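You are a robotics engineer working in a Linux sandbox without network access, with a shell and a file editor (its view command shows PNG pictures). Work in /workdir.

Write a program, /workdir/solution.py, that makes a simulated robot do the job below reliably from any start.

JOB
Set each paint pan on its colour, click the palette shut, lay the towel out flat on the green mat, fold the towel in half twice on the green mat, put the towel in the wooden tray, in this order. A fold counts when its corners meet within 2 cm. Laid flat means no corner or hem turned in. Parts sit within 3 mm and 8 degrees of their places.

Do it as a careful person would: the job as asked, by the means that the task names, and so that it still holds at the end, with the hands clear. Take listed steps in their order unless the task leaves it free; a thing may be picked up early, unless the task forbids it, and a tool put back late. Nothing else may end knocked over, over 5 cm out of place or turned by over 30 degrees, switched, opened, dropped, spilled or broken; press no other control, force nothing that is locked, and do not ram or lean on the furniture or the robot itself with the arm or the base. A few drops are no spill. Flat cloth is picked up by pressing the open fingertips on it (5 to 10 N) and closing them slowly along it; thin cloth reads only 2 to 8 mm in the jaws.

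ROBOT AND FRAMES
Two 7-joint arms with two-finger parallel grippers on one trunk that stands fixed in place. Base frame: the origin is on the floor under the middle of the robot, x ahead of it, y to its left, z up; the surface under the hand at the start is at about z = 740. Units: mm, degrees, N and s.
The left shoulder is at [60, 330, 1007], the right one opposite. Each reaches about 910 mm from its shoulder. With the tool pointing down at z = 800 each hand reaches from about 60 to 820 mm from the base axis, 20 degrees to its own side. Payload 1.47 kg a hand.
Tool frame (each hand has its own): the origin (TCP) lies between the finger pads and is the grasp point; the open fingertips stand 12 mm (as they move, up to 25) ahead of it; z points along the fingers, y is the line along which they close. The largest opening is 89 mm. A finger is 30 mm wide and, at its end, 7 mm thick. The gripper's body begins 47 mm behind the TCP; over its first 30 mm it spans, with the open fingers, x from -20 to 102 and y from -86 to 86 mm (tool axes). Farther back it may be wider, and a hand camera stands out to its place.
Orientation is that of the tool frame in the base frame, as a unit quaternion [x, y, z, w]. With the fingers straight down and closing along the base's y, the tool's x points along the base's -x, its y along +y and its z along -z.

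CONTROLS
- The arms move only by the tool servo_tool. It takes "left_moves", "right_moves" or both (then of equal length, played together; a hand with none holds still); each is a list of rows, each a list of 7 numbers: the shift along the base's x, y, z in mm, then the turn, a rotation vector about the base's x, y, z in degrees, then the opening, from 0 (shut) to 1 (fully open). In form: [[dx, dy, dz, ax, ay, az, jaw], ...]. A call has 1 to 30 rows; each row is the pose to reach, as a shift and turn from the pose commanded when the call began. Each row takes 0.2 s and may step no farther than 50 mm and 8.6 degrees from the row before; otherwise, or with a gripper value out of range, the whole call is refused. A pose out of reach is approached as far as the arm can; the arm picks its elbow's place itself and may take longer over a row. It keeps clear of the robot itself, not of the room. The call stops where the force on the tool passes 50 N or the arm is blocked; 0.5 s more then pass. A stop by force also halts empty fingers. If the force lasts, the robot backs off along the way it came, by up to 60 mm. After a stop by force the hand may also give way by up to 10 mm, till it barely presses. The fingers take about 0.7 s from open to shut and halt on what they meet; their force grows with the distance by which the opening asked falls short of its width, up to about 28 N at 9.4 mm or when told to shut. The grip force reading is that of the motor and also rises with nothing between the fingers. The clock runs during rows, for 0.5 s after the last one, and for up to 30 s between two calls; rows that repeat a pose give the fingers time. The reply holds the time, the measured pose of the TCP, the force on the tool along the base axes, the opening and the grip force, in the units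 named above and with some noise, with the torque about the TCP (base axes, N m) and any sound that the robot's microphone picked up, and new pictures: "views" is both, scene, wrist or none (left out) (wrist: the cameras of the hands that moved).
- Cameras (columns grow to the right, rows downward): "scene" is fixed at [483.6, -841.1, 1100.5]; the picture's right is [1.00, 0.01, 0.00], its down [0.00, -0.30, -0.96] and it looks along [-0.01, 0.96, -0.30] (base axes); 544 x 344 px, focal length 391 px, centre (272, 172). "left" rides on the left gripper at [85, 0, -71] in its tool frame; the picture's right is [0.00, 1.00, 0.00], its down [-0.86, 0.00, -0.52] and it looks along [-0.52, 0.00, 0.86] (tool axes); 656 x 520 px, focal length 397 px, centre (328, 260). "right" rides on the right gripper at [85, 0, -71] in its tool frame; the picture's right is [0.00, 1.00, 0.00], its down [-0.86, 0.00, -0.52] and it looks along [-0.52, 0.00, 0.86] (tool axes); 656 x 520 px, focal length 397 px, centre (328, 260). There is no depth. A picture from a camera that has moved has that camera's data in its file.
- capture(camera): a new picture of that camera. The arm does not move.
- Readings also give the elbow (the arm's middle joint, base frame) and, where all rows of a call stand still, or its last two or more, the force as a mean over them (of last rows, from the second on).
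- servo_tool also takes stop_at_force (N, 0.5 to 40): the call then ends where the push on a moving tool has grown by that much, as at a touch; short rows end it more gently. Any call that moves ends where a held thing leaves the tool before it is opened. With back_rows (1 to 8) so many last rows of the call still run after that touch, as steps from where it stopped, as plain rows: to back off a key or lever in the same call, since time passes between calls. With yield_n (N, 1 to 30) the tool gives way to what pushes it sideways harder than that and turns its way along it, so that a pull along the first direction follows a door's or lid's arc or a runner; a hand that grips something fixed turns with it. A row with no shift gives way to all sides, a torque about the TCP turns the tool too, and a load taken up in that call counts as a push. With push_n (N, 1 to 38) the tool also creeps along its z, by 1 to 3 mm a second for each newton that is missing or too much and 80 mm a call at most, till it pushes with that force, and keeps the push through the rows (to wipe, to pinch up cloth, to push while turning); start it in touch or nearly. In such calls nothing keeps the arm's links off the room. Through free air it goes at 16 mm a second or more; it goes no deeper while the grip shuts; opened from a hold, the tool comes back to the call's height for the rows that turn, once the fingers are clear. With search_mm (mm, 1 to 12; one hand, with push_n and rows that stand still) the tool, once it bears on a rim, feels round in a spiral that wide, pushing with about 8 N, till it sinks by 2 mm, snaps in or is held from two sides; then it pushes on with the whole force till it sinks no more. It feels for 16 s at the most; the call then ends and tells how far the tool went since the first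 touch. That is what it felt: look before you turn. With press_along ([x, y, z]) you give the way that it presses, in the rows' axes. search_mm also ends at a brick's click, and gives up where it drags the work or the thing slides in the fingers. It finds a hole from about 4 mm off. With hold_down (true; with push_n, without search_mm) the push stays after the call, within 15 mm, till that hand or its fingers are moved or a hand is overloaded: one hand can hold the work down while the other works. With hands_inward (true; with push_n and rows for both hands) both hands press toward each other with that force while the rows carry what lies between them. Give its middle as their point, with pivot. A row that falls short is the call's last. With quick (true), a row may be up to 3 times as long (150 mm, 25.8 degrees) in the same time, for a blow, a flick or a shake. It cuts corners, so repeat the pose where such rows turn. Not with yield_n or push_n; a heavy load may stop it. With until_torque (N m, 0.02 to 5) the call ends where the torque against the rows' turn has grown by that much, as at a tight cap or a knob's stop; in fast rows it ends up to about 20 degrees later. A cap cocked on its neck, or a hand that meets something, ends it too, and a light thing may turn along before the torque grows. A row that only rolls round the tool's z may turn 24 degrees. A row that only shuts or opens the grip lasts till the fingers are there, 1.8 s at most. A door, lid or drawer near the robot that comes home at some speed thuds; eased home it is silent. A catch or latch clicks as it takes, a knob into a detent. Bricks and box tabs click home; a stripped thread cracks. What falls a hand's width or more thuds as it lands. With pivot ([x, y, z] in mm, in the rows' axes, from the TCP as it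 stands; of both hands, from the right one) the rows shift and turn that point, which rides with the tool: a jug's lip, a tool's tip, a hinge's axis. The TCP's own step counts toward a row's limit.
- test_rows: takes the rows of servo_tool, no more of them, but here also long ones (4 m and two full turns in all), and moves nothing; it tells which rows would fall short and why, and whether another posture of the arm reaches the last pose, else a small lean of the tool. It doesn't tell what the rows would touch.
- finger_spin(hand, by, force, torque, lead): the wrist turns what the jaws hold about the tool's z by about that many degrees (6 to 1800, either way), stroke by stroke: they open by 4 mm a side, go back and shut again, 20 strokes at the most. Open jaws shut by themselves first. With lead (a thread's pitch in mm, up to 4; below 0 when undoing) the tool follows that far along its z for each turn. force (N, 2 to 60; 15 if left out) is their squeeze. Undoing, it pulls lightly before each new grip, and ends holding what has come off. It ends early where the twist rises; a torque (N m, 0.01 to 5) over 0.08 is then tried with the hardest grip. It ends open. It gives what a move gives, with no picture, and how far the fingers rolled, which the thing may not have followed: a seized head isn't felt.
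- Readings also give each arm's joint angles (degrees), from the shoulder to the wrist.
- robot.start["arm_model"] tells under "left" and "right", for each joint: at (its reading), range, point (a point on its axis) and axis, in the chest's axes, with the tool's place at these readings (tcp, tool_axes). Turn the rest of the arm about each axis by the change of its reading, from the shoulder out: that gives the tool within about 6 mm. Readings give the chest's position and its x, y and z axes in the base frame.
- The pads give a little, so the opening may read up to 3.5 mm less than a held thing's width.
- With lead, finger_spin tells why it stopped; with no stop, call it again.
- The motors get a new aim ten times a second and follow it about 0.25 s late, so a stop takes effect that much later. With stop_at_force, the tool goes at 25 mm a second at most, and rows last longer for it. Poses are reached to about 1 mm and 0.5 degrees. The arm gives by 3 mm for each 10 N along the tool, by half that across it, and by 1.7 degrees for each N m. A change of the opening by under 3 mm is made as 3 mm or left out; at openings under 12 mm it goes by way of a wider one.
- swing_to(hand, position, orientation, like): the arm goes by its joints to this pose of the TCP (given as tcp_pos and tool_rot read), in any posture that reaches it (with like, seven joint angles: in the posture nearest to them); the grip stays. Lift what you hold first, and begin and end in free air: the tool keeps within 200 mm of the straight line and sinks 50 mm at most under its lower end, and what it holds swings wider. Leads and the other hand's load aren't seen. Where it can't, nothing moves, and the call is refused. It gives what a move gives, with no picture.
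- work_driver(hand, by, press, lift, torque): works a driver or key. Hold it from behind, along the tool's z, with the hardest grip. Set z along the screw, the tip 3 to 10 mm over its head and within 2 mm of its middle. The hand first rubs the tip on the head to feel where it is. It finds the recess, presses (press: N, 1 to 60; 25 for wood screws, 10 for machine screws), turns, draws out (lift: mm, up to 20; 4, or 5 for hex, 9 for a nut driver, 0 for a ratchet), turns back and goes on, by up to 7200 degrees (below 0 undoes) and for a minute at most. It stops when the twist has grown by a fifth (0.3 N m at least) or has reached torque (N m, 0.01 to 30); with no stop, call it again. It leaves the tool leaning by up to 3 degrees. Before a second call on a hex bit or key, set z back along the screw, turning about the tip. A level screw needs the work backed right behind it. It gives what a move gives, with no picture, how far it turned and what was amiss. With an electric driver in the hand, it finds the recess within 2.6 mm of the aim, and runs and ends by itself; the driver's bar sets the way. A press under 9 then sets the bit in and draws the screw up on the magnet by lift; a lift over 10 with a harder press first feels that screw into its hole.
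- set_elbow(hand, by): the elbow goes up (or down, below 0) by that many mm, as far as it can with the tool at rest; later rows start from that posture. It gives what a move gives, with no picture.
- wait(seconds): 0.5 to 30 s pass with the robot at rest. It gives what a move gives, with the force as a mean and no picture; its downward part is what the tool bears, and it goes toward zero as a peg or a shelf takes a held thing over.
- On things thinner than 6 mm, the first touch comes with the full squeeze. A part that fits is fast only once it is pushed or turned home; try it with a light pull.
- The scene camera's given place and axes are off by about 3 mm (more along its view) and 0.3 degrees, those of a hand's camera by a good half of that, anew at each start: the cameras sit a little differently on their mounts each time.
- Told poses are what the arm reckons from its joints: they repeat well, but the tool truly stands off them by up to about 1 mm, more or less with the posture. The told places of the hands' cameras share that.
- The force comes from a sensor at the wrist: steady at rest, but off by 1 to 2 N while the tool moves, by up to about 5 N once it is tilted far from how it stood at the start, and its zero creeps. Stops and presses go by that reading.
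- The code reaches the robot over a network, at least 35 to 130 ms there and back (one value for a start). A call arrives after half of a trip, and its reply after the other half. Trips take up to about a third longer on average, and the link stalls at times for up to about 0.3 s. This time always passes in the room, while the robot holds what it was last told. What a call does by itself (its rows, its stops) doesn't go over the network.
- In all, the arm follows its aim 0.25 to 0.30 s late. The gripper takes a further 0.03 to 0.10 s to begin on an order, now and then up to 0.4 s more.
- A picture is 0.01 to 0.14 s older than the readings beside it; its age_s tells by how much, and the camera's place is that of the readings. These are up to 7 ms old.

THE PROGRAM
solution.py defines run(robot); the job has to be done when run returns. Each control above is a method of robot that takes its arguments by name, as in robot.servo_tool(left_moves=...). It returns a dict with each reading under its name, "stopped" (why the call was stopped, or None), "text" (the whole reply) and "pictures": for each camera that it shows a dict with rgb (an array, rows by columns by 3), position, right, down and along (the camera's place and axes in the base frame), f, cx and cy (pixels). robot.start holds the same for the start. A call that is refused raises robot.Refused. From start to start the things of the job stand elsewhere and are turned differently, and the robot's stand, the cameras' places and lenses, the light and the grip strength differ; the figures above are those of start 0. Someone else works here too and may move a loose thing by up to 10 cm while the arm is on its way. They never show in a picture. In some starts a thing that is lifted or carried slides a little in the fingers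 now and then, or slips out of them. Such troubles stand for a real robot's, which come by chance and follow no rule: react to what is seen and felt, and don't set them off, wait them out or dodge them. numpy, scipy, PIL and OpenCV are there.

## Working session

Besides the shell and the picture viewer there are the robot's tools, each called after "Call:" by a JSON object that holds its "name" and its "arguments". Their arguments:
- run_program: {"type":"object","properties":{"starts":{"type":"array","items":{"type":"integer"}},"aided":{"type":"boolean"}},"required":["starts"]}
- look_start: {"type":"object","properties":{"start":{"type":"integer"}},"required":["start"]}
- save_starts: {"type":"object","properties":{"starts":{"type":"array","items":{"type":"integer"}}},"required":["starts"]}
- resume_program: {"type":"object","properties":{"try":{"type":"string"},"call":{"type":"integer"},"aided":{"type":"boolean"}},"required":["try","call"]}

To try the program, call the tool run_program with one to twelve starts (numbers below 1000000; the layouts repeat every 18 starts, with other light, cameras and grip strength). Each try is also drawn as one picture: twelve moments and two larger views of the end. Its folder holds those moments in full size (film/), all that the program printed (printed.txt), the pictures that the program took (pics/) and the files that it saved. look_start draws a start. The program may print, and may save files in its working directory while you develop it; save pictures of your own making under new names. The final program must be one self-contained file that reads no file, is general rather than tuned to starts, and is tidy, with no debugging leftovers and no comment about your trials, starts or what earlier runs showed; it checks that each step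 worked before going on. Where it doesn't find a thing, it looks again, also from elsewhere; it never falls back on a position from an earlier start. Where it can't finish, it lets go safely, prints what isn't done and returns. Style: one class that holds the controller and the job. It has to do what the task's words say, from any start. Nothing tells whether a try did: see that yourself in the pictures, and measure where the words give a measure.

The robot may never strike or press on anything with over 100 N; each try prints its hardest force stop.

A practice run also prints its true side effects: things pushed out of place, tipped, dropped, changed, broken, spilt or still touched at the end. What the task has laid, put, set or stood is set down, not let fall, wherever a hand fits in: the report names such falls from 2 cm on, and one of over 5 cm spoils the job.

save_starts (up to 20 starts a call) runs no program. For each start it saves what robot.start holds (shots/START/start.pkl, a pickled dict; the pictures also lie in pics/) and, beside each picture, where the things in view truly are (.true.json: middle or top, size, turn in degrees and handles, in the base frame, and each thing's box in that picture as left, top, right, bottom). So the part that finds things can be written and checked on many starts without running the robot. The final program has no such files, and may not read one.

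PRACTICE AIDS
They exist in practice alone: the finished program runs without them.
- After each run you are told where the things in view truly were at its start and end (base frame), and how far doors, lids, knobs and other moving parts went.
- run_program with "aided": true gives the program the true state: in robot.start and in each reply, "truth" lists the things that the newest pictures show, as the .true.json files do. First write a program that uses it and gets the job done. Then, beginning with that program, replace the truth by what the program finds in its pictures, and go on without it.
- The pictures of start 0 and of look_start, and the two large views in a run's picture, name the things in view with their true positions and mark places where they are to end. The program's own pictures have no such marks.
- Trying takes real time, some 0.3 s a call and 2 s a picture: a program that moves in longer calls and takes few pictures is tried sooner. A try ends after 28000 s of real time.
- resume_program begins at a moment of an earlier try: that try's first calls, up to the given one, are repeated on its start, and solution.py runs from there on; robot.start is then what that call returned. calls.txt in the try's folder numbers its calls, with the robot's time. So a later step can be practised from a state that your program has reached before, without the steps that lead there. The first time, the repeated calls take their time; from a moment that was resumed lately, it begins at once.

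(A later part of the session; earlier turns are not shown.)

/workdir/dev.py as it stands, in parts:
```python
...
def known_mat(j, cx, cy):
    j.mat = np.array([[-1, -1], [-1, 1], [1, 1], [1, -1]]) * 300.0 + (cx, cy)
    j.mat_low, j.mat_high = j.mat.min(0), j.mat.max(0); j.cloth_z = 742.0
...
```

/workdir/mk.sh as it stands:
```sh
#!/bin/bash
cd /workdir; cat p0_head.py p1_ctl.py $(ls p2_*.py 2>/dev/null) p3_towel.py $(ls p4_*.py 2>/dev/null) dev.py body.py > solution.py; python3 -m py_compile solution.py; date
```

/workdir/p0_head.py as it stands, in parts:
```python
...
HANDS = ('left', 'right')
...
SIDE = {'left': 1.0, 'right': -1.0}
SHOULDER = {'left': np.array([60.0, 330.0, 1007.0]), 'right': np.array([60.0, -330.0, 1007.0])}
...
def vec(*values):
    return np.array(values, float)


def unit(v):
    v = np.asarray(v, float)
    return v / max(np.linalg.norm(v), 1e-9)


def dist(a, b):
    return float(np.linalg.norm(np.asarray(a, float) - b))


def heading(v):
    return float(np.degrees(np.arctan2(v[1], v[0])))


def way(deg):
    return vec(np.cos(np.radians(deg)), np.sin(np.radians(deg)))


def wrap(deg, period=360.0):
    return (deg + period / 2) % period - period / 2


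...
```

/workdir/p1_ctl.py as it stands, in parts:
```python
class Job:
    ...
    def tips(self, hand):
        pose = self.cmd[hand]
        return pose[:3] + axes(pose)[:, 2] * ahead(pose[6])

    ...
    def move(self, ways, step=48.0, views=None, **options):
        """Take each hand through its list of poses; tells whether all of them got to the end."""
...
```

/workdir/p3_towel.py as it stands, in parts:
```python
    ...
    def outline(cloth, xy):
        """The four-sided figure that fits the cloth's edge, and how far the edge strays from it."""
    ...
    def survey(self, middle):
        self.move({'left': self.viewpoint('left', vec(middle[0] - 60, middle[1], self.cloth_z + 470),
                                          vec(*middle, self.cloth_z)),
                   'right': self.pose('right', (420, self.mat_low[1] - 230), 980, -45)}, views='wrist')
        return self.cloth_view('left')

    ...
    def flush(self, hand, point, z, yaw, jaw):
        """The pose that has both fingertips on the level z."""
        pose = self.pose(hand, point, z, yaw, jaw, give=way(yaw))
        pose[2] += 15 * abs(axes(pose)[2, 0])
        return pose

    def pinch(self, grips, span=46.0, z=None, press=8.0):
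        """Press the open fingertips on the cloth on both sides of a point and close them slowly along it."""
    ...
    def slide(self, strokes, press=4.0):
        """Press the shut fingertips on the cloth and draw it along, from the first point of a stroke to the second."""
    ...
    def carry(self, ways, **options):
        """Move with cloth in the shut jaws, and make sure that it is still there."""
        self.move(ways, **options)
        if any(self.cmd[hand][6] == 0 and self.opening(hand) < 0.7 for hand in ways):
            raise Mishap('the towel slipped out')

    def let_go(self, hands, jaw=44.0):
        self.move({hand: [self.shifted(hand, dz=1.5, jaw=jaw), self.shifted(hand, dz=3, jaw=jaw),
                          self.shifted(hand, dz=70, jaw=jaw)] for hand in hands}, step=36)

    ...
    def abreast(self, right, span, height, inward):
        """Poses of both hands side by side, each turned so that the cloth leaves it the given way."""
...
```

```bash
cd /workdir && cat p3_towel.py dev.py body.py
```

```text
    # ------------------------------------------------------------------ the mat and the towel on it

    @staticmethod
    def green(rgb):
        """Where a plan view shows the mat, grid lines included."""
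        tint = chroma(cv2.blur(rgb, (3, 3)))
        sure = (tint[..., 0] > 0.25) & (tint[..., 0] < 0.65) & (tint[..., 1] > 0.0) & (tint[..., 1] < 0.3)
        u, v = np.median(tint[sure], axis=0) if sure.sum() > 300 else (0.42, 0.12)
        mat = (tint[..., 0] > 0.55 * u) & (tint[..., 1] > v - 0.17)
        return ~opened(~mat, 2)

    def find_mat(self):
        for eye in ((450, 280, 1270), (450, 180, 1270), (450, 400, 1270)):
            self.move({'left': self.viewpoint('left', eye, vec(eye[0] + 30, eye[1], self.table), above=0)},
                      views='wrist')
            rgb, seen, xy = plan_view(self.picture('left'), (100, -400), (950, 900), self.table + 2, 2.0)
            mat = largest(opened(self.green(rgb) & seen, 8))
            if mat.sum() < 100:
                continue
            box = cv2.minAreaRect(xy[mat].astype(np.float32))
            if min(box[1]) > 560 and max(box[1]) < 650:
                self.mat = cv2.boxPoints(box).astype(float)
                self.mat_low, self.mat_high = self.mat.min(0), self.mat.max(0)
                self.cloth_z = self.table + 2.0
                return
        raise Unfinished('the green mat was not found')

    def on_mat(self, xy, margin):
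        inside = np.ones(xy.shape[:-1], bool)
        middle = self.mat.mean(0)
        for a, b in zip(self.mat, np.roll(self.mat, 1, 0)):
            inside &= (xy - a) @ unit(middle - (a + b) / 2) > margin
        return inside

    def cloth_view(self, hand, low=None, high=None, lift=2.0):
        """Cloth seen on the mat from a hand: its mask, the mask of bare mat, and each cell's place."""
        low, high = (self.mat_low, self.mat_high) if low is None else (low, high)
        rgb, seen, xy = plan_view(self.picture(hand), low, high, self.cloth_z + lift)
        seen &= self.on_mat(xy, 5)
        green = self.green(rgb)
        cloth = largest(closed(opened(seen & ~green, 3), 2))
        cloth = ndimage.binary_fill_holes(cloth)
        self.show(rgb, cloth, seen)
        return cloth, seen & ~cloth, xy

    @staticmethod
    def corner_at(cloth, xy, point):
        """The way into the cloth at a point of its outline, and the angle that the outline makes there."""
        near = cloth & (np.linalg.norm(xy - point, axis=-1) < 45)
        return unit(xy[near].mean(0) - point), 360.0 * near.sum() / (np.pi * 45 ** 2)

    def points_of(self, cloth, bare, xy):
        """The pointed places of the cloth's outline that have bare mat round them, sharpest first."""
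        known = (cloth | bare).astype(np.float32)
        window = disc(40).astype(np.float32)
        angle = 360 * cv2.filter2D(cloth.astype(np.float32), -1, window, borderType=cv2.BORDER_CONSTANT) / window.sum()
        clear = cv2.erode(known, disc(6), borderValue=0) > 0
        rim = cloth & grown(bare, 1) & clear & (angle < 135)
        found = []
        for k in np.argsort(angle[rim]):
            point = xy[rim][k]
            if all(dist(point, other[0]) > 60 for other in found):
                found.append((point, *self.corner_at(cloth, xy, point)))
        return found

    @staticmethod
    def outline(cloth, xy):
        """The four-sided figure that fits the cloth's edge, and how far the edge strays from it."""
        if cloth.sum() < 5000:
            return None, np.inf
        contour = max(cv2.findContours(cloth.astype(np.uint8), cv2.RETR_EXTERNAL, cv2.CHAIN_APPROX_NONE)[0], key=len)
        edge = xy[contour[:, 0, 1], contour[:, 0, 0]]
        quad = cv2.boxPoints(cv2.minAreaRect(edge.astype(np.float32))).astype(float)
        for band in (25, 10, 5):
            lines = []
            for a, b in zip(quad, np.roll(quad, -1, 0)):
                along = unit(b - a)
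                run, off = (edge - a) @ along, (edge - a) @ (along[1], -along[0])
                near = edge[(abs(off) < band) & (run > 15) & (run < dist(a, b) - 15)]
                if len(near) < 40:
                    return quad, np.inf
                lines.append(cv2.fitLine(near.astype(np.float32), cv2.DIST_L1, 0, 0.01, 0.01).ravel())
            quad = np.array([p[2:] + p[:2] * np.linalg.solve(np.stack([p[:2], -q[:2]], 1), q[2:] - p[2:])[0]
                             for p, q in zip(np.roll(lines, 1, 0), lines)], float)
        stray = max(abs(cv2.pointPolygonTest(quad.astype(np.float32), tuple(map(float, p)), True)) for p in edge[::3])
        stray = max(stray, *(np.linalg.norm(edge - corner, axis=1).min() for corner in quad))
        middle = quad.mean(0)
        return np.array(sorted(quad, key=lambda p: heading(p - middle))), stray

    def survey(self, middle):
        self.move({'left': self.viewpoint('left', vec(middle[0] - 60, middle[1], self.cloth_z + 470),
                                          vec(*middle, self.cloth_z)),
                   'right': self.pose('right', (420, self.mat_low[1] - 230), 980, -45)}, views='wrist')
        return self.cloth_view('left')

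    # ------------------------------------------------------------------ handling cloth

    def flush(self, hand, point, z, yaw, jaw):
        """The pose that has both fingertips on the level z."""
        pose = self.pose(hand, point, z, yaw, jaw, give=way(yaw))
        pose[2] += 15 * abs(axes(pose)[2, 0])
        return pose

    def pinch(self, grips, span=46.0, z=None, press=8.0):
        """Press the open fingertips on the cloth on both sides of a point and close them slowly along it."""
        level = {hand: self.cloth_z if z is None else z for hand in grips}

        def pose(hand, jaw, height=0.0, rub=0.0):
            point, yaw = grips[hand]
            return self.flush(hand, point + rub * way(yaw), level[hand] + height, yaw, jaw)

        self.move({hand: [pose(hand, span, 50), pose(hand, span, 14), pose(hand, span, 5)] + [pose(hand, span)] * 3
                   for hand in grips}, step=[48] + [30] * 5)
        for hand in grips:
            level[hand] -= np.clip(0.3 * (press - self.force(hand)[2]), -6, 6)
        jaws = (*np.linspace(span, 13, int(span / 9)), 0, 0, 0)
        self.move({hand: [pose(hand, jaw, rub=0.6 * (-1) ** k) for k, jaw in enumerate(jaws)] for hand in grips})

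    def slide(self, strokes, press=4.0):
        """Press the shut fingertips on the cloth and draw it along, from the first point of a stroke to the second."""
        level = {hand: self.cloth_z for hand in strokes}
        yaws = {hand: self.easy_yaw(hand, a, heading(b - a) + 90) for hand, (a, b) in strokes.items()}
        if len(strokes) == 2:
            yaws = {hand: SIDE[hand] * 90 + wrap(yaw - 90, 180) for hand, yaw in yaws.items()}
        leans = {hand: max((self.pose(hand, p, self.cloth_z, yaws[hand], 0)[4:6] for p in stroke), key=np.linalg.norm)
                 for hand, stroke in strokes.items()}

        def pose(hand, end, height=0.0):
            pose = self.pose(hand, strokes[hand][end], level[hand] + height, yaws[hand], 0, leans[hand])
            pose[2] += abs(axes(pose)[2, :2]) @ (15, 7)
            return pose

        self.move({hand: [pose(hand, 0, 60), pose(hand, 0, 14), pose(hand, 0, 5)] + [pose(hand, 0)] * 3
                   for hand in strokes}, step=[48] + [30] * 5)
        for hand in strokes:
            level[hand] -= np.clip(0.3 * (press - self.force(hand)[2]), -6, 4)
        self.move({hand: [pose(hand, 0), pose(hand, 1), pose(hand, 1), pose(hand, 1, 45)] for hand in strokes},
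                  step=[16, 16, 16, 30])

    def carry(self, ways, **options):
        """Move with cloth in the shut jaws, and make sure that it is still there."""
        self.move(ways, **options)
        if any(self.cmd[hand][6] == 0 and self.opening(hand) < 0.7 for hand in ways):
            raise Mishap('the towel slipped out')

    def let_go(self, hands, jaw=44.0):
        self.move({hand: [self.shifted(hand, dz=1.5, jaw=jaw), self.shifted(hand, dz=3, jaw=jaw),
                          self.shifted(hand, dz=70, jaw=jaw)] for hand in hands}, step=36)

    def take_corner(self, hand, point, inward):
        """Look at a corner from close by and pinch a pleat across it, well clear of its tip."""
        yaw = self.easy_yaw(hand, point, heading(inward) + 90)
        self.move({hand: self.flush(hand, point + 30 * inward, self.cloth_z + 90, yaw, 46)}, views='wrist')
        found = [p for p in self.points_of(*self.cloth_view(hand, point - 130, point + 130)) if dist(p[0], point) < 60]
        print('corner', hand, point.round(), inward.round(2), found)
        if not found:
            raise Mishap('the corner is not where it was seen')
        point, inward, _ = min(found, key=lambda p: dist(p[0], point))
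        yaw += wrap(heading(inward) + 90 - yaw, 180)
        self.pinch({hand: (point + 44 * inward, yaw)})
        self.facing[hand] = wrap(yaw - heading(inward))
        self.carry({hand: self.shifted(hand, dz=40)})

    def trail(self, hand):
        """Hang the towel from one hand and draw its lowest tip out on the mat; returns the tip and the way in."""
        free, side = OTHER[hand], SIDE[hand]
        start = vec(self.mat_low[0] + 240, max(self.mat_low[1], -80) + (30 if hand == 'left' else 250))
        top = 510.0
        if self.cmd[free][6] == 0:
            self.carry({hand: self.pose(hand, start, self.cloth_z + 400),
                        free: self.pose(free, start - (0, side * 190), self.cloth_z + 270)})
            self.move({free: self.shifted(free, jaw=FULL)})
        watch = self.viewpoint(free, vec(start[0] - 30, start[1] - side * 310, self.cloth_z + 400),
                               vec(start[0], start[1] + side * 90, self.cloth_z), above=0)
        self.carry({hand: [self.pose(hand, start, self.cloth_z + top)] * 4, free: watch}, views='wrist')
        cloth, bare, xy = self.cloth_view(free)
        eye = self.picture(free)['position']
        length = 300.0
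        if cloth.sum() > 300:
            seen_at = xy[cloth][np.argmax(-side * xy[cloth][:, 1])]
            share = (start[1] - eye[1]) / (seen_at[1] - eye[1])
            length = float(np.clip(top - (eye[2] - self.cloth_z) * (1 - share), 200, 480))
        print('length', length)
        for _ in range(3):
            path = [(0, 25), (70, -20), (230, -160), (280, -170)]
            self.carry({hand: [self.pose(hand, start + (0, side * s), self.cloth_z + max(length + h, 50))
                               for s, h in path]}, step=40)
            cloth, bare, xy = self.cloth_view(free)
            if cloth.sum() > 300:
                tip = xy[cloth][np.argmax(-side * xy[cloth][:, 1])]
                print('tip', tip, self.tips(hand), self.corner_at(cloth, xy, tip))
                if side * (self.tips(hand)[1] - tip[1]) > 170:
                    return tip, self.corner_at(cloth, xy, tip)[0]
            self.carry({hand: self.pose(hand, start, self.cloth_z + length + 25)})
            length -= 70
        raise Mishap('no corner of the towel came to lie on the mat')

    def abreast(self, right, span, height, inward):
        """Poses of both hands side by side, each turned so that the cloth leaves it the given way."""
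        poses = {}
        for hand in HANDS:
            point = right + (0, span * (hand == 'left'))
            yaw = wrap(inward * -SIDE[hand] + self.facing[hand])
            poses[hand] = self.pose(hand, point, self.cloth_z + height, yaw)
        return poses

    def stretch(self, right, span, height, inward):
        """Raise both hands and part them until the cloth between them is taut; returns their distance."""
        while span < 450:
            self.carry({hand: [pose] * 3 for hand, pose in self.abreast(right, span, height, inward).items()})
            pull = (self.force('right') - self.force('left'))[1] / 2
            print('stretch', span, pull)
            if pull > 0.6:
                return span - min(3 * pull, 8)
            span += 10 if pull > 0.3 else 16
        return span

    def lay(self, right, span, drop, inward):
        """Lay the sheet that hangs between the hands down so that it trails from them the given way."""
        back = np.sign(way(inward)[0] + 1e-3 * (inward < 90) - 1e-3 * (inward >= 90))
        path = [(drop + 85, drop + 30), (drop - 35, drop - 45), (70, 55), (15, 25), (0, 5)]
        poses = [self.abreast(right + (back * s, 0), span, h, inward) for s, h in path]
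        self.carry({hand: [pose[hand] for pose in poses] for hand in HANDS}, step=36)

    # ------------------------------------------------------------------ spreading the towel

    def spread(self, hand):
        """From any hold on the towel: find two opposite corners, then a long hem, and lay the towel down by it."""
        y = max(self.mat_low[1] + 75, 20)
        for turn in range(5):
            self.take_corner(OTHER[hand], *self.trail(hand))
            hand = OTHER[hand]
            if turn:
                span = self.stretch(vec(290, y), 300, 275, 90)
                if span > 335:
                    break
        else:
            raise Mishap('no two opposite corners were found')
        self.lay(vec(600, y), span, 235, 90)
        self.let_go(['left'])
        self.move({'left': self.viewpoint('left', vec(420, y + 260, self.cloth_z + 470), vec(480, y + 260, self.cloth_z))},
                  views='wrist')
        points = [p for p in self.points_of(*self.cloth_view('left')) if p[0][0] < 480 and 270 < dist(p[0], (600, y)) < 420]
        print(points)
        if not points:
            raise Mishap('the corner at the end of the long hem is hidden')
        self.take_corner('left', *max(points, key=lambda p: dist(p[0], (600, y)))[:2])
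        self.carry({'left': self.pose('left', (540, y + 270), 900), 'right': self.pose('right', (600, y), 900)})
        span = self.stretch(vec(650, y), 270, 310, 45)
        self.lay(vec(305, y), span, 260, 45)
        self.let_go(HANDS)
        return y

import time, pickle
def show(self, rgb, mask, seen=None):
    im = np.clip(rgb[:, :, ::-1], 0, 255).astype(np.uint8).copy()
    if seen is not None: im[~seen] //= 2
    cs, _ = cv2.findContours(mask.astype(np.uint8), cv2.RETR_LIST, cv2.CHAIN_APPROX_NONE)
    cv2.drawContours(im, cs, -1, (0, 0, 255), 1)
    self.shown = getattr(self, 'shown', 0) + 1
    cv2.imwrite(f'v{self.shown:02d}_{self.ncall}.png', im[::-1, ::-1])
def truth(r):
    for t in r.get('truth', []):
        if t['name'] == 'towel':
            print('    TOWEL', np.array(t['own_corners'], int).tolist(), t['lies_open'], t['top_z'])
            return np.array(t['own_corners'])
def call(self, name, **kw):
    t = time.time(); c0 = self.state['clock']
    self.state = r = getattr(self.robot, name)(**kw)
    self.ncall += 1
    notes = [l for l in r['text'].split('\n') if not l.startswith(('left_', 'right_', 'chest', 'clock', 'left joints', 'right joints'))]
    print(f"[{self.ncall} {name[:5]} t={r['clock']} +{r['clock']-c0:.1f} real {time.time()-t:.0f}]", *[f"{h[0]} {' '.join(f'{v:g}' for v in self.measured(h).round(1))} F{np.round(self.force(h),1).tolist()} g{r[h+'_finger_force']}" for h in HANDS if h + '_moves' in kw or kw.get('hand') == h], *notes)
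    if r.get('pictures'): self.T = truth(r)
    return r
Job.show = show; Job.call = call; Job.ncall = 0
def known_mat(j, cx, cy):
    j.mat = np.array([[-1, -1], [-1, 1], [1, 1], [1, -1]]) * 300.0 + (cx, cy)
    j.mat_low, j.mat_high = j.mat.min(0), j.mat.max(0); j.cloth_z = 742.0
def gaps(j):
    T = j.T[:, :2]
    print('   GAPS', [round(dist(T[a], T[b])) for a, b in ((0, 3), (1, 2), (0, 1), (2, 3), (0, 2), (1, 3))])
def snap(j, hand, tag, target, r=110, flip=False):
    pic = j.picture(hand)
    u, v = project(pic, target).astype(int)
    im = cv2.copyMakeBorder(pic['rgb'][:, :, ::-1].copy(), 300, 300, 300, 300, 0)
    im = im[v + 300 - r:v + 300 + r, u + 300 - int(1.3 * r):u + 300 + int(1.3 * r)]
    cv2.imwrite(f's_{tag}.png', im[::-1, ::-1] if flip else im)
def run(robot):
    j = Job(robot)
    T = truth(robot.start)
    H = np.array([t for t in robot.start['truth'] if t['name'] == 'towel'][0]['centre'])[:2]
    j.move({'right': j.pose('right', (450, -300), 950, 30, 36)})
    j.find_mat()
    p = H + (-45, 20)
    j.move({'left': j.pose('left', (400, 520), 1050), 'right': j.flush('right', p, 850, 20, 60)})
    j.pinch({'right': (p, 20)}, span=60, z=746)
    j.carry({'right': [j.pose('right', p, 900), j.pose('right', p + (-70, 70), 1100)]})
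    y = j.spread('right')
    cloth, bare, xy = j.survey((440, y + 160))
    q, st = j.outline(cloth, xy); print(q, st)
    a = unit(q[1] + q[2] - q[0] - q[3]); u = unit(q[2] - q[1])
    R, L = q[1] - 20 * a + 24 * u, q[2] - 20 * a - 24 * u
    j.slide({'right': (R, R + (115, -2)), 'left': (L, L + (115, 2))})
    cloth, bare, xy = j.survey((510, y + 160))
    q, st = j.outline(cloth, xy); print(q, st)
```

```bash
cd /workdir && python3 - <<'E'
s=open('p3_towel.py').read()
s=s.replace("""            yaw = wrap(inward * -SIDE[hand] + self.facing[hand])
""","""            out = heading(point - SHOULDER[hand][:2])
            yaw = out + wrap(inward * -SIDE[hand] + self.facing[hand] - out)
""")
open('p3_towel.py','w').write(s)
E
./mk.sh
```

```text
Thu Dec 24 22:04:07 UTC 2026
```

Call:
{"name": "run_program", "arguments": {"starts": [0,17], "aided": true}}

```text
start 0: the program ran to its end; ended at 112 s after 47 calls; force stops 0; side effects: none; picture: runs/025_start0/film.png
truly, at the start (base frame, mm): pocket palette middle [465.0, -110.0, 745.0], turned -90.0 degrees; paint pan middle [521.0, -86.0, 747.0], turned -2.0 degrees; paint pan middle [461.0, -230.0, 747.0], turned 122.0 degrees; paint pan middle [640.0, -126.0, 747.0], turned -105.0 degrees; paint pan middle [531.0, -196.0, 747.0], turned -78.0 degrees; paint pan middle [614.0, -45.0, 747.0], turned 100.0 degrees; paint pan middle [585.0, -139.0, 747.0], turned -96.0 degrees; paint pan middle [679.0, -187.0, 747.0], turned -143.0 degrees; palette lid middle [585.0, -259.0, 750.0], turned -178.0 degrees; towel middle [754.0, -119.0, 758.0], its own corners [[761.0, -69.0, 754.0], [821.0, -216.0, 741.0], [757.0, -147.0, 772.0], [662.0, -9.0, 741.0]], 26% lying open; green mat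 top [490.0, 305.0, 742.0], turned 90.0 degrees; cloth tray top [318.0, -150.0, 745.0], turned -90.0 degrees; wooden tray middle [318.0, -150.0, 752.0], turned -90.0 degrees
truly, at the end (base frame, mm): pocket palette middle [465.0, -110.0, 745.0], turned -90.0 degrees; paint pan middle [521.0, -86.0, 747.0], turned -2.0 degrees; paint pan middle [461.0, -230.0, 747.0], turned 122.0 degrees; paint pan middle [640.0, -126.0, 747.0], turned -105.0 degrees; paint pan middle [531.0, -196.0, 747.0], turned -78.0 degrees; paint pan middle [614.0, -45.0, 747.0], turned 100.0 degrees; paint pan middle [585.0, -139.0, 747.0], turned -96.0 degrees; paint pan middle [679.0, -187.0, 747.0], turned -143.0 degrees; palette lid middle [585.0, -259.0, 750.0], turned -178.0 degrees; towel middle [521.0, 231.0, 743.0], its own corners [[661.0, 431.0, 743.0], [669.0, 44.0, 743.0], [380.0, 40.0, 743.0], [407.0, 380.0, 749.0]], 98% lying open; green mat top [490.0, 305.0, 742.0], turned 90.0 degrees; cloth tray top [318.0, -150.0, 745.0], turned -90.0 degrees; wooden tray middle [318.0, -150.0, 752.0], turned -90.0 degrees
  TOWEL [[626, 484, 743], [501, 200, 743], [595, 67, 745], [395, 338, 743]] 0.54 767.0
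corner left [394. 339.] [ 0.99 -0.15] [(array([393., 338.]), array([ 0.99037876, -0.13838317]), np.float64(107.17847545459549))]
[33 servo t=80.6 +2.1 real 13] l 437.6 331.5 766.7 82.1 0 0 46.4 F[-0.2, 0.1, 3.3] g0.7
[34 servo t=82.8 +2.2 real 11] l 439.4 331.3 767.9 82.1 0.2 0.1 2.4 F[0.2, -0.1, 6.6] g11.8
[35 servo t=83.7 +0.9 real 5] l 437.3 330 804.7 82.1 0.2 -0 2.4 F[1.6, -2.3, -0.3] g11.9
[36 servo t=86.0 +2.3 real 10] l 540 352.8 924.5 82.1 -0.1 0.1 2 F[0.2, -0.2, -0.1] g11.7 r 599.7 83.2 923.5 -0.2 -0.1 -0.1 2.4 F[0.2, 0.0, -0.2] g12.6
[37 servo t=88.4 +2.4 real 11] l 649.9 352.9 1075.6 45 0 -0.1 2 F[-0.0, -0.0, 0.2] g11.2 r 643.5 79 1074.1 -44.7 14.7 10.3 2.8 F[0.0, -0.1, 0.4] g12.2
stretch 270 -0.035
[38 servo t=89.7 +1.3 real 4] l 649.7 368.7 1075.7 45 0.2 -0.2 2 F[0.1, -0.2, -0.0] g10.9 r 643.4 79 1074 -44.7 14.7 10.3 2.8 F[0.1, -0.0, 0.0] g12.1
stretch 286 0.060000000000000005
[39 servo t=90.9 +1.2 real 4] l 649.8 382.8 1076.3 44.9 0.3 -0.4 2.4 F[0.1, -3.2, -0.1] g11.4 r 642.4 82.1 1074.2 -44.8 14.7 10.5 2.8 F[-0.1, 3.2, 0.0] g12.4
stretch 302 3.23
[40 servo t=95.4 +4.5 real 18] l 305.6 376.3 770.5 45 0.1 -0.2 2 F[0.2, -1.1, 0.9] g11.8 r 304.4 83.5 770.6 -45 -0.1 -0.1 2.8 F[-0.6, 1.2, 0.3] g12.6
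[41 servo t=96.8 +1.4 real 5] l 305.9 377 840.7 45 0.2 0.3 44 F[0.2, 0.0, 0.0] g0.1 r 305 83.6 840.9 -44.9 -0.1 0 44 F[-0.6, 0.2, 0.0] g0.1
[42 servo t=99.9 +3.1 real 5] l 340 242.6 1109.1 -0.2 28.1 -0.1 88.8 F[-0.5, -0.2, -0.6] g0.0 r 420.3 -220.7 1003.4 -45 -0.1 -0.1 44 F[0.0, 0.1, 0.2] g0.0
    TOWEL [[547, 429, 743], [556, 45, 743], [279, 51, 744], [332, 370, 745]] 0.93 763.0
[[279.31039429  33.07554626]
 [559.61169434  41.46739578]
 [554.66436768 433.95477295]
 [253.49827576 417.67562866]] 56.56504071587021
[43 servo t=104.2 +4.3 real 7] l 536 409.1 767.6 91 0.1 -0.1 0 F[-0.9, -0.0, 3.8] g20.4 r 539.6 65.7 767.8 -91 0.7 0.6 0 F[-0.6, -0.4, 3.1] g22.6
[44 servo t=108.1 +3.9 real 10] l 651 410.9 810.5 91 0.1 -0.1 0 F[0.1, -0.1, -0.1] g20.4 r 654.8 62.8 811.2 -91 0.7 0.6 0 F[-0.1, -0.1, 0.0] g22.8
[45 servo t=112.2 +4.1 real 5] l 409.6 243.2 1109 0 28.2 0 88.4 F[-0.7, -0.3, -0.5] g0.0 r 420.1 -221.9 1004.6 -45.1 0 0.1 0 F[-0.2, 0.4, -0.1] g22.5
    TOWEL [[661, 431, 743], [669, 44, 743], [380, 40, 743], [407, 380, 749]] 0.98 754.0
[[378.22921753  28.74914551]
 [670.70941162  41.46561432]
 [664.20507812 433.97116089]
 [367.27853394 422.9725647 ]] 33.592229636547735

start 17: the program crashed; ended at 39 s after 14 calls; force stops 0; side effects: paint towel is still touched; picture: runs/025_start17/film.png
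truly, at the start (base frame, mm): pocket palette middle [465.0, -10.0, 745.0], turned -90.0 degrees; paint pan middle [554.0, 90.0, 747.0], turned 70.0 degrees; paint pan middle [619.0, 84.0, 747.0], turned -86.0 degrees; paint pan middle [592.0, -210.0, 747.0], turned -66.0 degrees; paint pan middle [634.0, -33.0, 747.0], turned 32.0 degrees; paint pan middle [531.0, 22.0, 747.0], turned 47.0 degrees; paint pan middle [610.0, 27.0, 747.0], turned -96.0 degrees; paint pan middle [581.0, -72.0, 747.0], turned -79.0 degrees; palette lid middle [562.0, -146.0, 750.0], turned 2.0 degrees; towel middle [758.0, 4.0, 759.0], its own corners [[744.0, 9.0, 741.0], [821.0, -92.0, 742.0], [775.0, -38.0, 787.0], [681.0, 112.0, 743.0]], 26% lying open; green mat top [490.0, 405.0, 742.0], turned 90.0 degrees; cloth tray top [318.0, -50.0, 745.0], turned -90.0 degrees; wooden tray middle [318.0, -50.0, 752.0], turned -90.0 degrees
truly, at the end (base frame, mm): pocket palette middle [465.0, -10.0, 745.0], turned -90.0 degrees; paint pan middle [554.0, 90.0, 747.0], turned 70.0 degrees; paint pan middle [619.0, 84.0, 747.0], turned -86.0 degrees; paint pan middle [592.0, -210.0, 747.0], turned -66.0 degrees; paint pan middle [634.0, -33.0, 747.0], turned 32.0 degrees; paint pan middle [531.0, 22.0, 747.0], turned 47.0 degrees; paint pan middle [610.0, 27.0, 747.0], turned -96.0 degrees; paint pan middle [581.0, -72.0, 747.0], turned -79.0 degrees; palette lid middle [562.0, -146.0, 750.0], turned 2.0 degrees; towel middle [443.0, 126.0, 795.0], its own corners [[492.0, 276.0, 743.0], [492.0, 192.0, 743.0], [495.0, 61.0, 846.0], [417.0, 101.0, 742.0]], 20% lying open; green mat top [490.0, 405.0, 742.0], turned 90.0 degrees; cloth tray top [318.0, -50.0, 745.0], turned -90.0 degrees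; wooden tray middle [318.0, -50.0, 752.0], turned -90.0 degrees
.7 -299.8 974.7 29.9 -0.1 0.2 36.1 F[-0.2, 0.1, 0.0] g0.2
[2 servo t=9.3 +4.8 real 5] l 420.9 279.6 1148.2 -15.6 31.5 -0.1 88.9 F[-0.5, 0.2, -0.4] g0.1
[3 servo t=10.4 +1.1 real 3] l 419.4 280.6 1163.6 -0 34.6 -0.1 88.9 F[0.3, 0.0, -0.4] g0.0
    TOWEL [[744, 9, 741], [821, -92, 742], [775, -38, 787], [681, 112, 743]] 0.26 799.0
[4 servo t=13.5 +3.1 real 4] l 399.8 519.9 1062 0.2 0.1 0.1 88.9 F[0.0, -0.1, 0.0] g0.1 r 710.2 22.6 872.9 20.1 8.4 3 60.7 F[-0.1, 0.1, 0.1] g0.1
[5 servo t=15.7 +2.2 real 7] r 710.4 22.9 768.5 20.2 7.8 2.8 60.7 F[0.1, 0.2, 1.2] g0.5
[6 servo t=18.2 +2.5 real 13] r 710.4 24 772.4 20.1 7.5 2.8 4.4 F[-0.7, 0.6, 3.5] g7.5
[7 servo t=21.5 +3.3 real 29] r 635.5 88.6 1121.9 19.9 17.8 13 4 F[-0.1, 0.0, 0.1] g6.5
[8 servo t=25.2 +3.7 real 29] l 374.2 599.3 1060.2 0.1 37.8 -46.6 88.9 F[-0.0, 0.2, -0.2] g0.0 r 425.2 341.8 1267.7 20 24.8 45.8 3.5 F[-0.1, 0.2, 0.0] g5.7
    TOWEL [[484, 435, 1008], [520, 379, 1056], [501, 350, 1244], [432, 352, 1098]] 0.1 1280.0
length 300.0
[9 servo t=29.1 +3.9 real 26] r 433.3 77.6 896.2 20.1 0.1 0 3.5 F[-0.2, 0.1, 0.1] g4.9
tip [478. 273.] [434.  78. 872.] (array([-0.27051298, -0.96271633]), np.float64(101.97234042723393))
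[10 servo t=32.7 +3.6 real 28] l 469.2 245.3 855.6 -15.7 0 0.1 46 F[-0.2, 0.0, 0.1] g0.1
    TOWEL [[483, 271, 743], [482, 186, 743], [495, 61, 846], [415, 106, 743]] 0.2 902.0
corner left [478. 273.] [-0.27 -0.96] [(array([483., 270.]), array([-0.37381374, -0.9275038 ]), np.float64(93.71043049250798))]
[11 servo t=34.8 +2.1 real 7] l 467.1 229.9 768.3 -22 0.1 -0.2 46.9 F[-1.7, 0.4, 6.6] g1.1
[12 servo t=37.1 +2.3 real 11] l 467.7 228.8 769.8 -22 0.2 -0.2 0 F[-0.2, -1.7, 6.0] g23.0
[13 servo t=38.8 +1.7 real 7] l 466.1 229.4 806 -21.9 -0.1 0 0 F[0.2, 0.1, 0.0] g22.7
Traceback (most recent call last):
  File "solution.py", line 561, in run
    y = j.spread('right')
  File "solution.py", line 494, in spread
    self.take_corner(OTHER[hand], *self.trail(hand))
    ~~~~~~~~~~~~~~~~^^^^^^^^^^^^^^^^^^^^^^^^^^^^^^^^
  File "solution.py", line 424, in take_corner
    self.carry({hand: self.shifted(hand, dz=40)})
    ~~~~~~~~~~^^^^^^^^^^^^^^^^^^^^^^^^^^^^^^^^^^^
  File "solution.py", line 406, in carry
    raise Mishap('the towel slipped out')
<run_path>.Mishap: the towel slipped out
```

```bash
cd /workdir && ls runs/025_start0 runs/025_start17; cat tmp/mo.py; python3 tmp/mo.py tmp/a.png 5 0.5 runs/025_start0/v*.png; python3 tmp/mo.py tmp/b.png 3 0.7 runs/025_start17/v*.png; grep -v '^    TOW' runs/025_start0/printed.txt | head -50 | cut -c1-220
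```

```text
runs/025_start0:
calls.txt
film
film.png
pics
printed.txt
solution.py
v01_8.png
v02_9.png
v03_10.png
v04_16.png
v05_17.png
v06_18.png
v07_31.png
v08_32.png
v09_42.png
v10_45.png

runs/025_start17:
calls.txt
film
film.png
pics
printed.txt
solution.py
v01_8.png
v02_9.png
v03_10.png
import sys,cv2,numpy as np,glob,os
# usage: mo.py out cols scale files...
out,cols,sc=sys.argv[1],int(sys.argv[2]),float(sys.argv[3])
ims=[]
for f in sys.argv[4:]:
    im=cv2.imread(f)
    im=cv2.resize(im,None,fx=sc,fy=sc,interpolation=cv2.INTER_AREA if sc<1 else cv2.INTER_CUBIC)
    cv2.putText(im,os.path.basename(f)[:-4],(4,14),0,0.5,(0,255,255),1)
    ims.append(im)
H=max(i.shape[0] for i in ims);W=max(i.shape[1] for i in ims)
rows=(len(ims)+cols-1)//cols
M=np.zeros((H*rows,W*cols,3),np.uint8)
for k,im in enumerate(ims):
    r,c=divmod(k,cols);M[r*H:r*H+im.shape[0],c*W:c*W+im.shape[1]]=im
cv2.imwrite(out,M)
[1 servo t=4.4 +4.4 real 9] r 450 -299.8 974.4 29.9 -0.2 -0.1 35.6 F[-0.1, 0.0, 0.4] g0.1
[2 servo t=9.3 +4.9 real 8] l 421.8 265.7 1150.2 -15.5 31.3 0.2 88.8 F[-0.7, -0.6, -0.8] g0.0
[3 servo t=10.4 +1.1 real 3] l 419.8 279.3 1163.5 0.1 34.3 -0.1 88.8 F[-0.9, 0.1, -0.7] g0.0
[4 servo t=12.8 +2.4 real 3] l 400 519.9 1062.6 -0.2 0.1 -0.2 88.8 F[0.1, -0.3, -0.2] g0.0 r 709.3 -99.4 870.9 19.9 -0.1 -0 60.4 F[0.2, -0.1, 0.7] g0.0
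[5 servo t=15.0 +2.2 real 7] r 708.6 -99.2 766.8 20 0.1 0.1 60.4 F[0.1, 0.3, 1.1] g0.1
[6 servo t=17.6 +2.6 real 13] r 709.7 -99.3 769.6 19.9 0.2 0.2 4 F[-0.9, -0.4, 3.4] g27.4
[7 servo t=20.0 +2.4 real 19] r 635 -30.3 1121.4 20 8.8 4.5 4 F[1.0, 0.1, -1.4] g28.3
[8 servo t=22.9 +2.9 real 29] l 370.7 498.5 1060.3 0.4 38 -46.4 88.8 F[-0.4, 0.2, -1.7] g0.1 r 422.2 245.8 1271.8 20 19.1 30.6 4 F[-0.1, 0.0, 0.3] g28.0
length 300.0
[9 servo t=26.6 +3.7 real 22] r 429.6 -21.9 895.4 20.1 0 0 4 F[-0.1, 0.0, -0.2] g28.1
tip [408. 164.] [430. -22. 872.] (array([ 0.10336605, -0.99464338]), np.float64(142.09353319244417))
[10 servo t=30.1 +3.5 real 29] l 411.3 135.4 854.8 6 0.2 -0.1 45.6 F[0.1, -0.1, 0.2] g0.1
corner left [408. 164.] [ 0.1  -0.99] [(array([358., 147.]), array([ 0.94219165, -0.33507445]), np.float64(79.73308971252642))]
[11 servo t=33.7 +3.6 real 25] l 400.3 132.4 767.1 70.2 -0.2 0.3 46 F[-0.7, 0.5, 5.6] g0.3
[12 servo t=36.0 +2.3 real 11] l 401.7 132 769 70.5 0.2 0.1 7.6 F[0.4, 0.2, 7.1] g19.9
[13 servo t=36.8 +0.8 real 6] l 398.8 132.6 805 70.5 0 0.2 3.2 F[0.3, 0.2, -0.1] g7.4
[14 servo t=39.1 +2.3 real 28] l 430.3 38.1 1165.7 70.5 0 0 3.2 F[0.4, -2.3, -1.9] g7.0 r 429.7 -151.2 1037.4 20.1 0.1 0.1 4 F[0.1, 2.2, 1.5] g27.7
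[15 servo t=40.6 +1.5 real 12] r 429.6 -151.9 1035.5 19.9 -0 0.2 88.4 F[0.0, 0.4, 0.5] g0.1
[16 servo t=44.2 +3.6 real 13] l 428.4 39.3 1276.4 70.4 3.9 -2.9 3.2 F[-0.1, 0.2, -0.3] g7.1 r 370.5 -202.9 1060.5 0.1 37.3 47.1 88.4 F[0.2, 0.1, 0.3] g0.1
length 448.3584957452649
[17 servo t=47.4 +3.2 real 11] l 429.4 317.9 1044.4 70.4 0.1 -0.1 3.2 F[-0.2, -0.2, -0.2] g7.1
tip [491.  99.] [ 430.          318.         1020.35849575] (array([0.07236183, 0.99737845]), np.float64(83.12839516515352))
[18 servo t=50.8 +3.4 real 10] r 493.4 128.9 855.8 -4.1 0.2 -0 45.6 F[0.0, 0.3, -0.1] g0.1
corner right [491.  99.] [0.07 1.  ] [(array([493.,  97.]), array([-0.14826377,  0.98894785]), np.float64(85.39193213357159))]
[19 servo t=53.1 +2.3 real 12] r 486.9 140.7 767.5 8.6 -0 0.2 45.6 F[-0.4, -0.3, 3.0] g1.0
[20 servo t=55.3 +2.2 real 17] r 487.3 141.9 769.8 8.6 -0 0.3 2.8 F[-1.1, -0.2, 6.1] g12.5
[21 servo t=56.2 +0.9 real 8] r 485.3 139 803.3 8.6 -0.2 -0.1 2.4 F[-0.4, -0.5, -1.0] g12.6
[22 servo t=59.8 +3.6 real 15] l 290.1 382.6 1041.2 0.1 0 0 3.2 F[-0.1, -0.0, -0.2] g6.5 r 289.1 84 1041 -0.2 -0 -0.1 2.4 F[-0.1, -0.1, 0.2] g12.6
stretch 300 -0.05
[23 servo t=61.1 +1.3 real 5] l 290 398.8 1041.1 0.2 0 0 3.2 F[0.0, 0.1, -0.0] g6.6 r 289.2 83.8 1041 -0.2 -0 -0.1 2.4 F[0.2, -0.2, 0.1] g12.5
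stretch 316 -0.135
[24 servo t=62.3 +1.2 real 5] l 289.7 414.5 1041.7 0.1 0 0 3.2 F[-0.0, 0.2, -0.2] g7.1 r 289.2 83.8 1041 -0.2 -0 -0.1 2.4 F[0.1, -0.2, 0.1] g12.6
stretch 332 -0.16
[25 servo t=63.6 +1.3 real 7] l 289.7 431.2 1041.6 0.2 0 -0.1 3.2 F[0.1, 0.1, 0.1] g6.8 r 289.2 83.9 1041 -0.2 -0 -0.1 2.4 F[0.1, -0.1, 0.1] g12.7
stretch 348 -0.095
[26 servo t=64.8 +1.2 real 8] l 290.6 446.7 1041.4 0.1 0 0 3.2 F[0.1, -0.2, -0.1] g7.2 r 289.2 83.8 1041 -0.2 -0 -0.1 2.4 F[0.2, 0.0, 0.3] g12.8
stretch 364 0.135
[27 servo t=66.1 +1.3 real 9] l 290.1 463 1041.3 0.1 0 -0.1 3.2 F[-0.1, -0.5, -0.2] g7.3 r 289.2 83.9 1041 -0.2 0 -0 2.4 F[0.1, 0.3, 0.3] g12.4
stretch 380 0.38
[28 servo t=67.3 +1.2 real 10] l 290.1 472.3 1041.1 0.1 0 -0.1 3.2 F[-0.1, -0.6, -0.0] g7.5 r 289.2 84 1041 -0.2 0 -0 2.4 F[0.1, 0.6, 0.3] g12.6
stretch 390 0.605
[29 servo t=70.8 +3.5 real 22] l 601.1 471 772.5 0.1 -0.1 -0.1 3.2 F[-0.4, -1.1, 3.4] g7.4 r 600.2 83.2 771.9 -0.2 -0.1 -0.1 2.4 F[-0.3, 1.0, 1.3] g12.2
[30 servo t=72.3 +1.5 real 7] l 600 470.2 841.6 0.1 0.1 -0.1 44 F[0.1, -0.1, -0.7] g0.0
[31 servo t=75.3 +3.0 real 11] l 379.9 342.4 1109.1 -0.4 28.2 0 88.4 F[-0.6, -0.3, -0.6] g0.0
[(array([394., 339.]), array([ 0.98923073, -0.1463645 ]), np.float64(107.29165230301639))]
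[32 servo t=78.5 +3.2 real 23] l 424.4 334.6 855.4 81.6 -0.2 -0.1 46 F[-0.2, 0.0, 0.2] g0.1
corner left [394. 339.] [ 0.99 -0.15] [(array([393., 338.]), array([ 0.99037876, -0.13838317]), np.float64(107.17847545459549))]
[33 servo t=80.6 +2.1 real 13] l 437.6 331.5 766.7 82.1 0 0 46.4 F[-0.2, 0.1, 3.3] g0.7
[34 servo t=82.8 +2.2 real 11] l 439.4 331.3 767.9 82.1 0.2 0.1 2.4 F[0.2, -0.1, 6.6] g11.8
[35 servo t=83.7 +0.9 real 5] l 437.3 330 804.7 82.1 0.2 -0 2.4 F[1.6, -2.3, -0.3] g11.9
```

View /workdir/tmp/a.png

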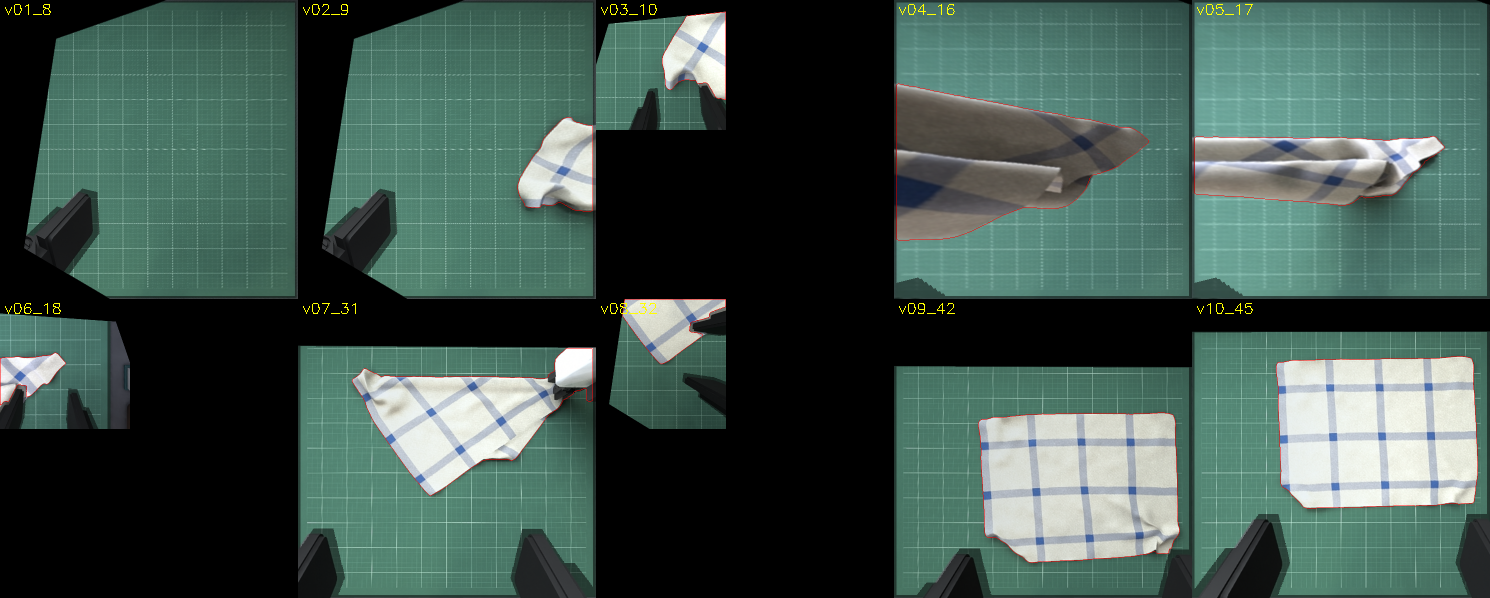

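View /workdir/tmp/b.png

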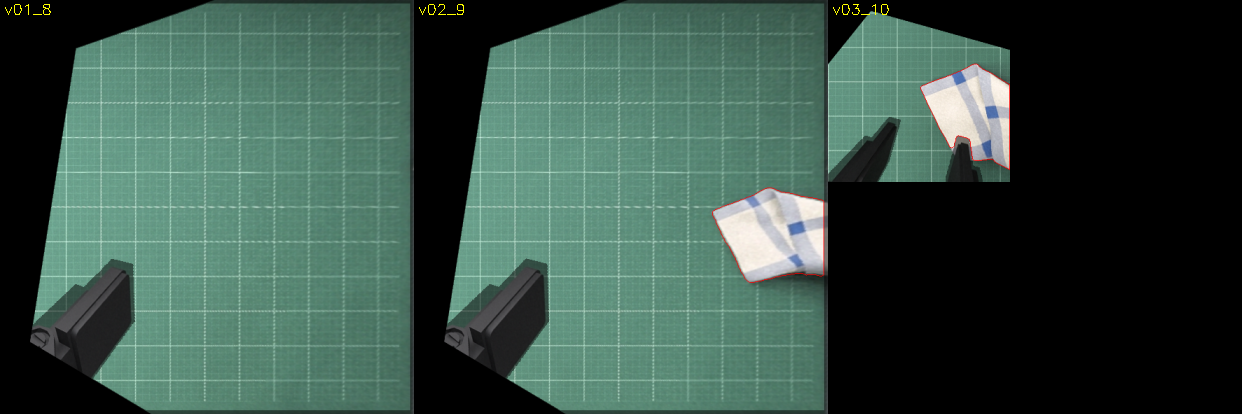

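```bash
cd /workdir && cat > body.py <<'E'
def unpinch(j, hands, span=48.0, press=3.0):
    base = {h: (j.tips(h)[:2], j.cmd[h][3]) for h in hands}
    def pose(h, jaw, height=0.0, rub=0.0):
        p, yaw = base[h]
        return j.flush(h, p + rub * way(yaw), j.cloth_z + height, yaw, jaw)
    j.move({h: [pose(h, 0, 1.5), pose(h, 0, 1.5)] + [pose(h, jw, 1.5, 0.6 * (-1) ** k) for k, jw in enumerate((14, 23, 32, 41, span, span, span))] for h in hands})
    j.move({h: [pose(h, span, 8), pose(h, span, 70)] for h in hands}, step=36)

def fold1(j, q):
    R, L = (q[0] + q[1]) / 2, (q[2] + q[3]) / 2
    u = unit(L - R)
    R, L = R + 16 * u, L - 16 * u
    j.pinch({'right': (R, heading(-u)), 'left': (L, heading(u))})
    half = dist(R, L) / 2 + 1.5
    mid = (R + L) / 2
    def both(c, ang, h):
        u = way(ang)
        return {'right': j.pose('right', c - half * u, j.cloth_z + h, ang - 180), 'left': j.pose('left', c + half * u, j.cloth_z + h, ang)}
    a0 = heading(u)
    end = vec(440, mid[1])
    P = [both(mid, a0, 60), both(mid, a0, 168), both(end + (190, 0), 90, 168), both(end + (190, 0), 90, 168), both(end + (110, 0), 90, 100), both(end + (40, 0), 90, 35), both(end, 90, 5)]
    j.carry({h: [p[h] for p in P] for h in HANDS}, step=[30, 36, 36, 36, 25, 25, 25])
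    j.let_go(HANDS, 30)

def run(robot):
    j = Job(robot)
    known_mat(j, 490, 305); j.ncall = 39
    j.facing = {'left': 90, 'right': -90}
    y = 80.0; span = 294.0
    right = vec(330, y)
    path = [(330, 290, 0), (215, 215, 0), (55, 70, 0), (-25, 45, 0), (-25, 30, 0), (8, 7, 12)]
    P = [j.abreast(right + (s, w), span - 2 * w, h, 45) for s, h, w in path]
    j.carry({h: [p[h] for p in P] for h in HANDS}, step=[48, 36, 36, 30, 20, 14])
    unpinch(j, HANDS)
    cloth, bare, xy = j.survey((440, y + 150))
    q, st = j.outline(cloth, xy); print(q.round(), st)
    a = unit(q[1] + q[2] - q[0] - q[3]); u = unit(q[2] - q[1])
    R, L = q[1] - 20 * a + 24 * u, q[2] - 20 * a - 24 * u
    j.slide({'right': (R, R + (115, -2)), 'left': (L, L + (115, 2))})
    cloth, bare, xy = j.survey((510, y + 150))
    q, st = j.outline(cloth, xy); print(q.round(), st)
E
./mk.sh
```

```text
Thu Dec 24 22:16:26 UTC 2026
```

Call:
{"name": "resume_program", "arguments": {"try": "025_start0", "call": 41, "aided": true}}

```text
start 0: the program ran to its end; ended at 115 s after 7 calls; force stops 0; side effects: none; picture: runs/026_start0/film.png
truly, at the start (base frame, mm): pocket palette middle [465.0, -110.0, 745.0], turned -90.0 degrees; paint pan middle [521.0, -86.0, 747.0], turned -2.0 degrees; paint pan middle [461.0, -230.0, 747.0], turned 122.0 degrees; paint pan middle [640.0, -126.0, 747.0], turned -105.0 degrees; paint pan middle [531.0, -196.0, 747.0], turned -78.0 degrees; paint pan middle [614.0, -45.0, 747.0], turned 100.0 degrees; paint pan middle [585.0, -139.0, 747.0], turned -96.0 degrees; paint pan middle [679.0, -187.0, 747.0], turned -143.0 degrees; palette lid middle [585.0, -259.0, 750.0], turned -178.0 degrees; towel middle [754.0, -119.0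, 758.0], its own corners [[761.0, -69.0, 754.0], [821.0, -216.0, 741.0], [757.0, -147.0, 772.0], [662.0, -9.0, 741.0]], 26% lying open; green mat top [490.0, 305.0, 742.0], turned 90.0 degrees; cloth tray top [318.0, -150.0, 745.0], turned -90.0 degrees; wooden tray middle [318.0, -150.0, 752.0], turned -90.0 degrees
truly, at the end (base frame, mm): pocket palette middle [465.0, -110.0, 745.0], turned -90.0 degrees; paint pan middle [521.0, -86.0, 747.0], turned -2.0 degrees; paint pan middle [461.0, -230.0, 747.0], turned 122.0 degrees; paint pan middle [640.0, -126.0, 747.0], turned -105.0 degrees; paint pan middle [531.0, -196.0, 747.0], turned -78.0 degrees; paint pan middle [614.0, -45.0, 747.0], turned 100.0 degrees; paint pan middle [585.0, -139.0, 747.0], turned -96.0 degrees; paint pan middle [679.0, -187.0, 747.0], turned -143.0 degrees; palette lid middle [585.0, -259.0, 750.0], turned -178.0 degrees; towel middle [510.0, 228.0, 744.0], its own corners [[654.0, 426.0, 743.0], [656.0, 38.0, 743.0], [364.0, 39.0, 743.0], [364.0, 413.0, 743.0]], 98% lying open; green mat top [490.0, 305.0, 742.0], turned 90.0 degrees; cloth tray top [318.0, -150.0, 745.0], turned -90.0 degrees; wooden tray middle [318.0, -150.0, 752.0], turned -90.0 degrees
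[40 servo t=96.0 +5.1 real 25] l 338 363.9 772.9 44.9 -0 0.4 2 F[-0.2, 0.1, 0.2] g11.1 r 338.9 89.6 774.5 -45 0.1 -0.1 2.8 F[-0.7, -0.2, 0.4] g12.2
[41 servo t=98.6 +2.6 real 12] l 338.3 364 766.8 44.9 -0.2 0.4 48 F[-0.7, -0.7, 3.9] g0.0 r 339.1 88.8 767.8 -45 0.1 -0.1 48 F[-0.2, -0.3, 0.5] g0.1
[42 servo t=100.0 +1.4 real 4] l 337.5 363.8 834.6 45 -0.1 0.5 48.4 F[0.2, -0.1, 0.5] g0.0 r 339.2 89 836 -45 0.1 -0.1 48 F[-0.1, 0.1, -0.1] g0.1
[43 servo t=103.1 +3.1 real 5] l 339.3 233 1108.3 0.5 28.4 0.6 88.4 F[-0.7, -0.3, -0.5] g0.1 r 420.9 -227.4 1003.9 -45 0 -0.3 48 F[-0.2, -0.1, 0.0] g0.0
    TOWEL [[539, 424, 743], [542, 39, 743], [318, 61, 743], [324, 389, 743]] 0.79 767.0
[[310.  40.]
 [546.  36.]
 [555. 432.]
 [278. 408.]] 32.253748348961714
[44 servo t=107.6 +4.5 real 9] l 535.7 409.6 767.8 91.1 -0.2 0.1 0 F[-0.9, 0.3, 3.9] g22.7 r 528.4 56.7 768 -91.3 -0.2 -0.1 0 F[0.0, 0.0, 1.2] g19.9
[45 servo t=111.5 +3.9 real 12] l 649.9 411.4 810.6 91.1 -0.4 0.1 0 F[0.1, -0.1, 0.0] g22.7 r 643.2 53.9 811.5 -91.3 -0.2 -0.1 0 F[-0.2, 0.1, 0.0] g20.4
[46 servo t=114.5 +3.0 real 5] l 408.7 232.8 1109.1 0 28.7 0.5 88.4 F[-1.2, -0.3, -0.5] g0.1 r 420.8 -228.4 1004.6 -45 0.3 -0.1 0 F[-0.2, 0.0, -0.1] g19.6
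    TOWEL [[654, 426, 743], [656, 38, 743], [364, 39, 743], [364, 413, 743]] 0.98 756.0
[[363.  30.]
 [657.  34.]
 [657. 431.]
 [360. 419.]] 8.78847706286056
```

```bash
cd /workdir; sed -n 36,47p runs/025_start0/calls.txt | cut -c1-150; d=$(ls -d runs/026*); python3 tmp/mo.py tmp/a.png 2 1 $d/v*.png
```

```text
36 82.8 s servo_tool
37 83.7 s servo_tool
38 86.0 s servo_tool
39 88.4 s servo_tool
40 89.7 s servo_tool
41 90.9 s servo_tool
42 95.4 s servo_tool
43 96.8 s servo_tool
44 99.9 s servo_tool
45 104.2 s servo_tool
46 108.1 s servo_tool
47 112.2 s servo_tool
```

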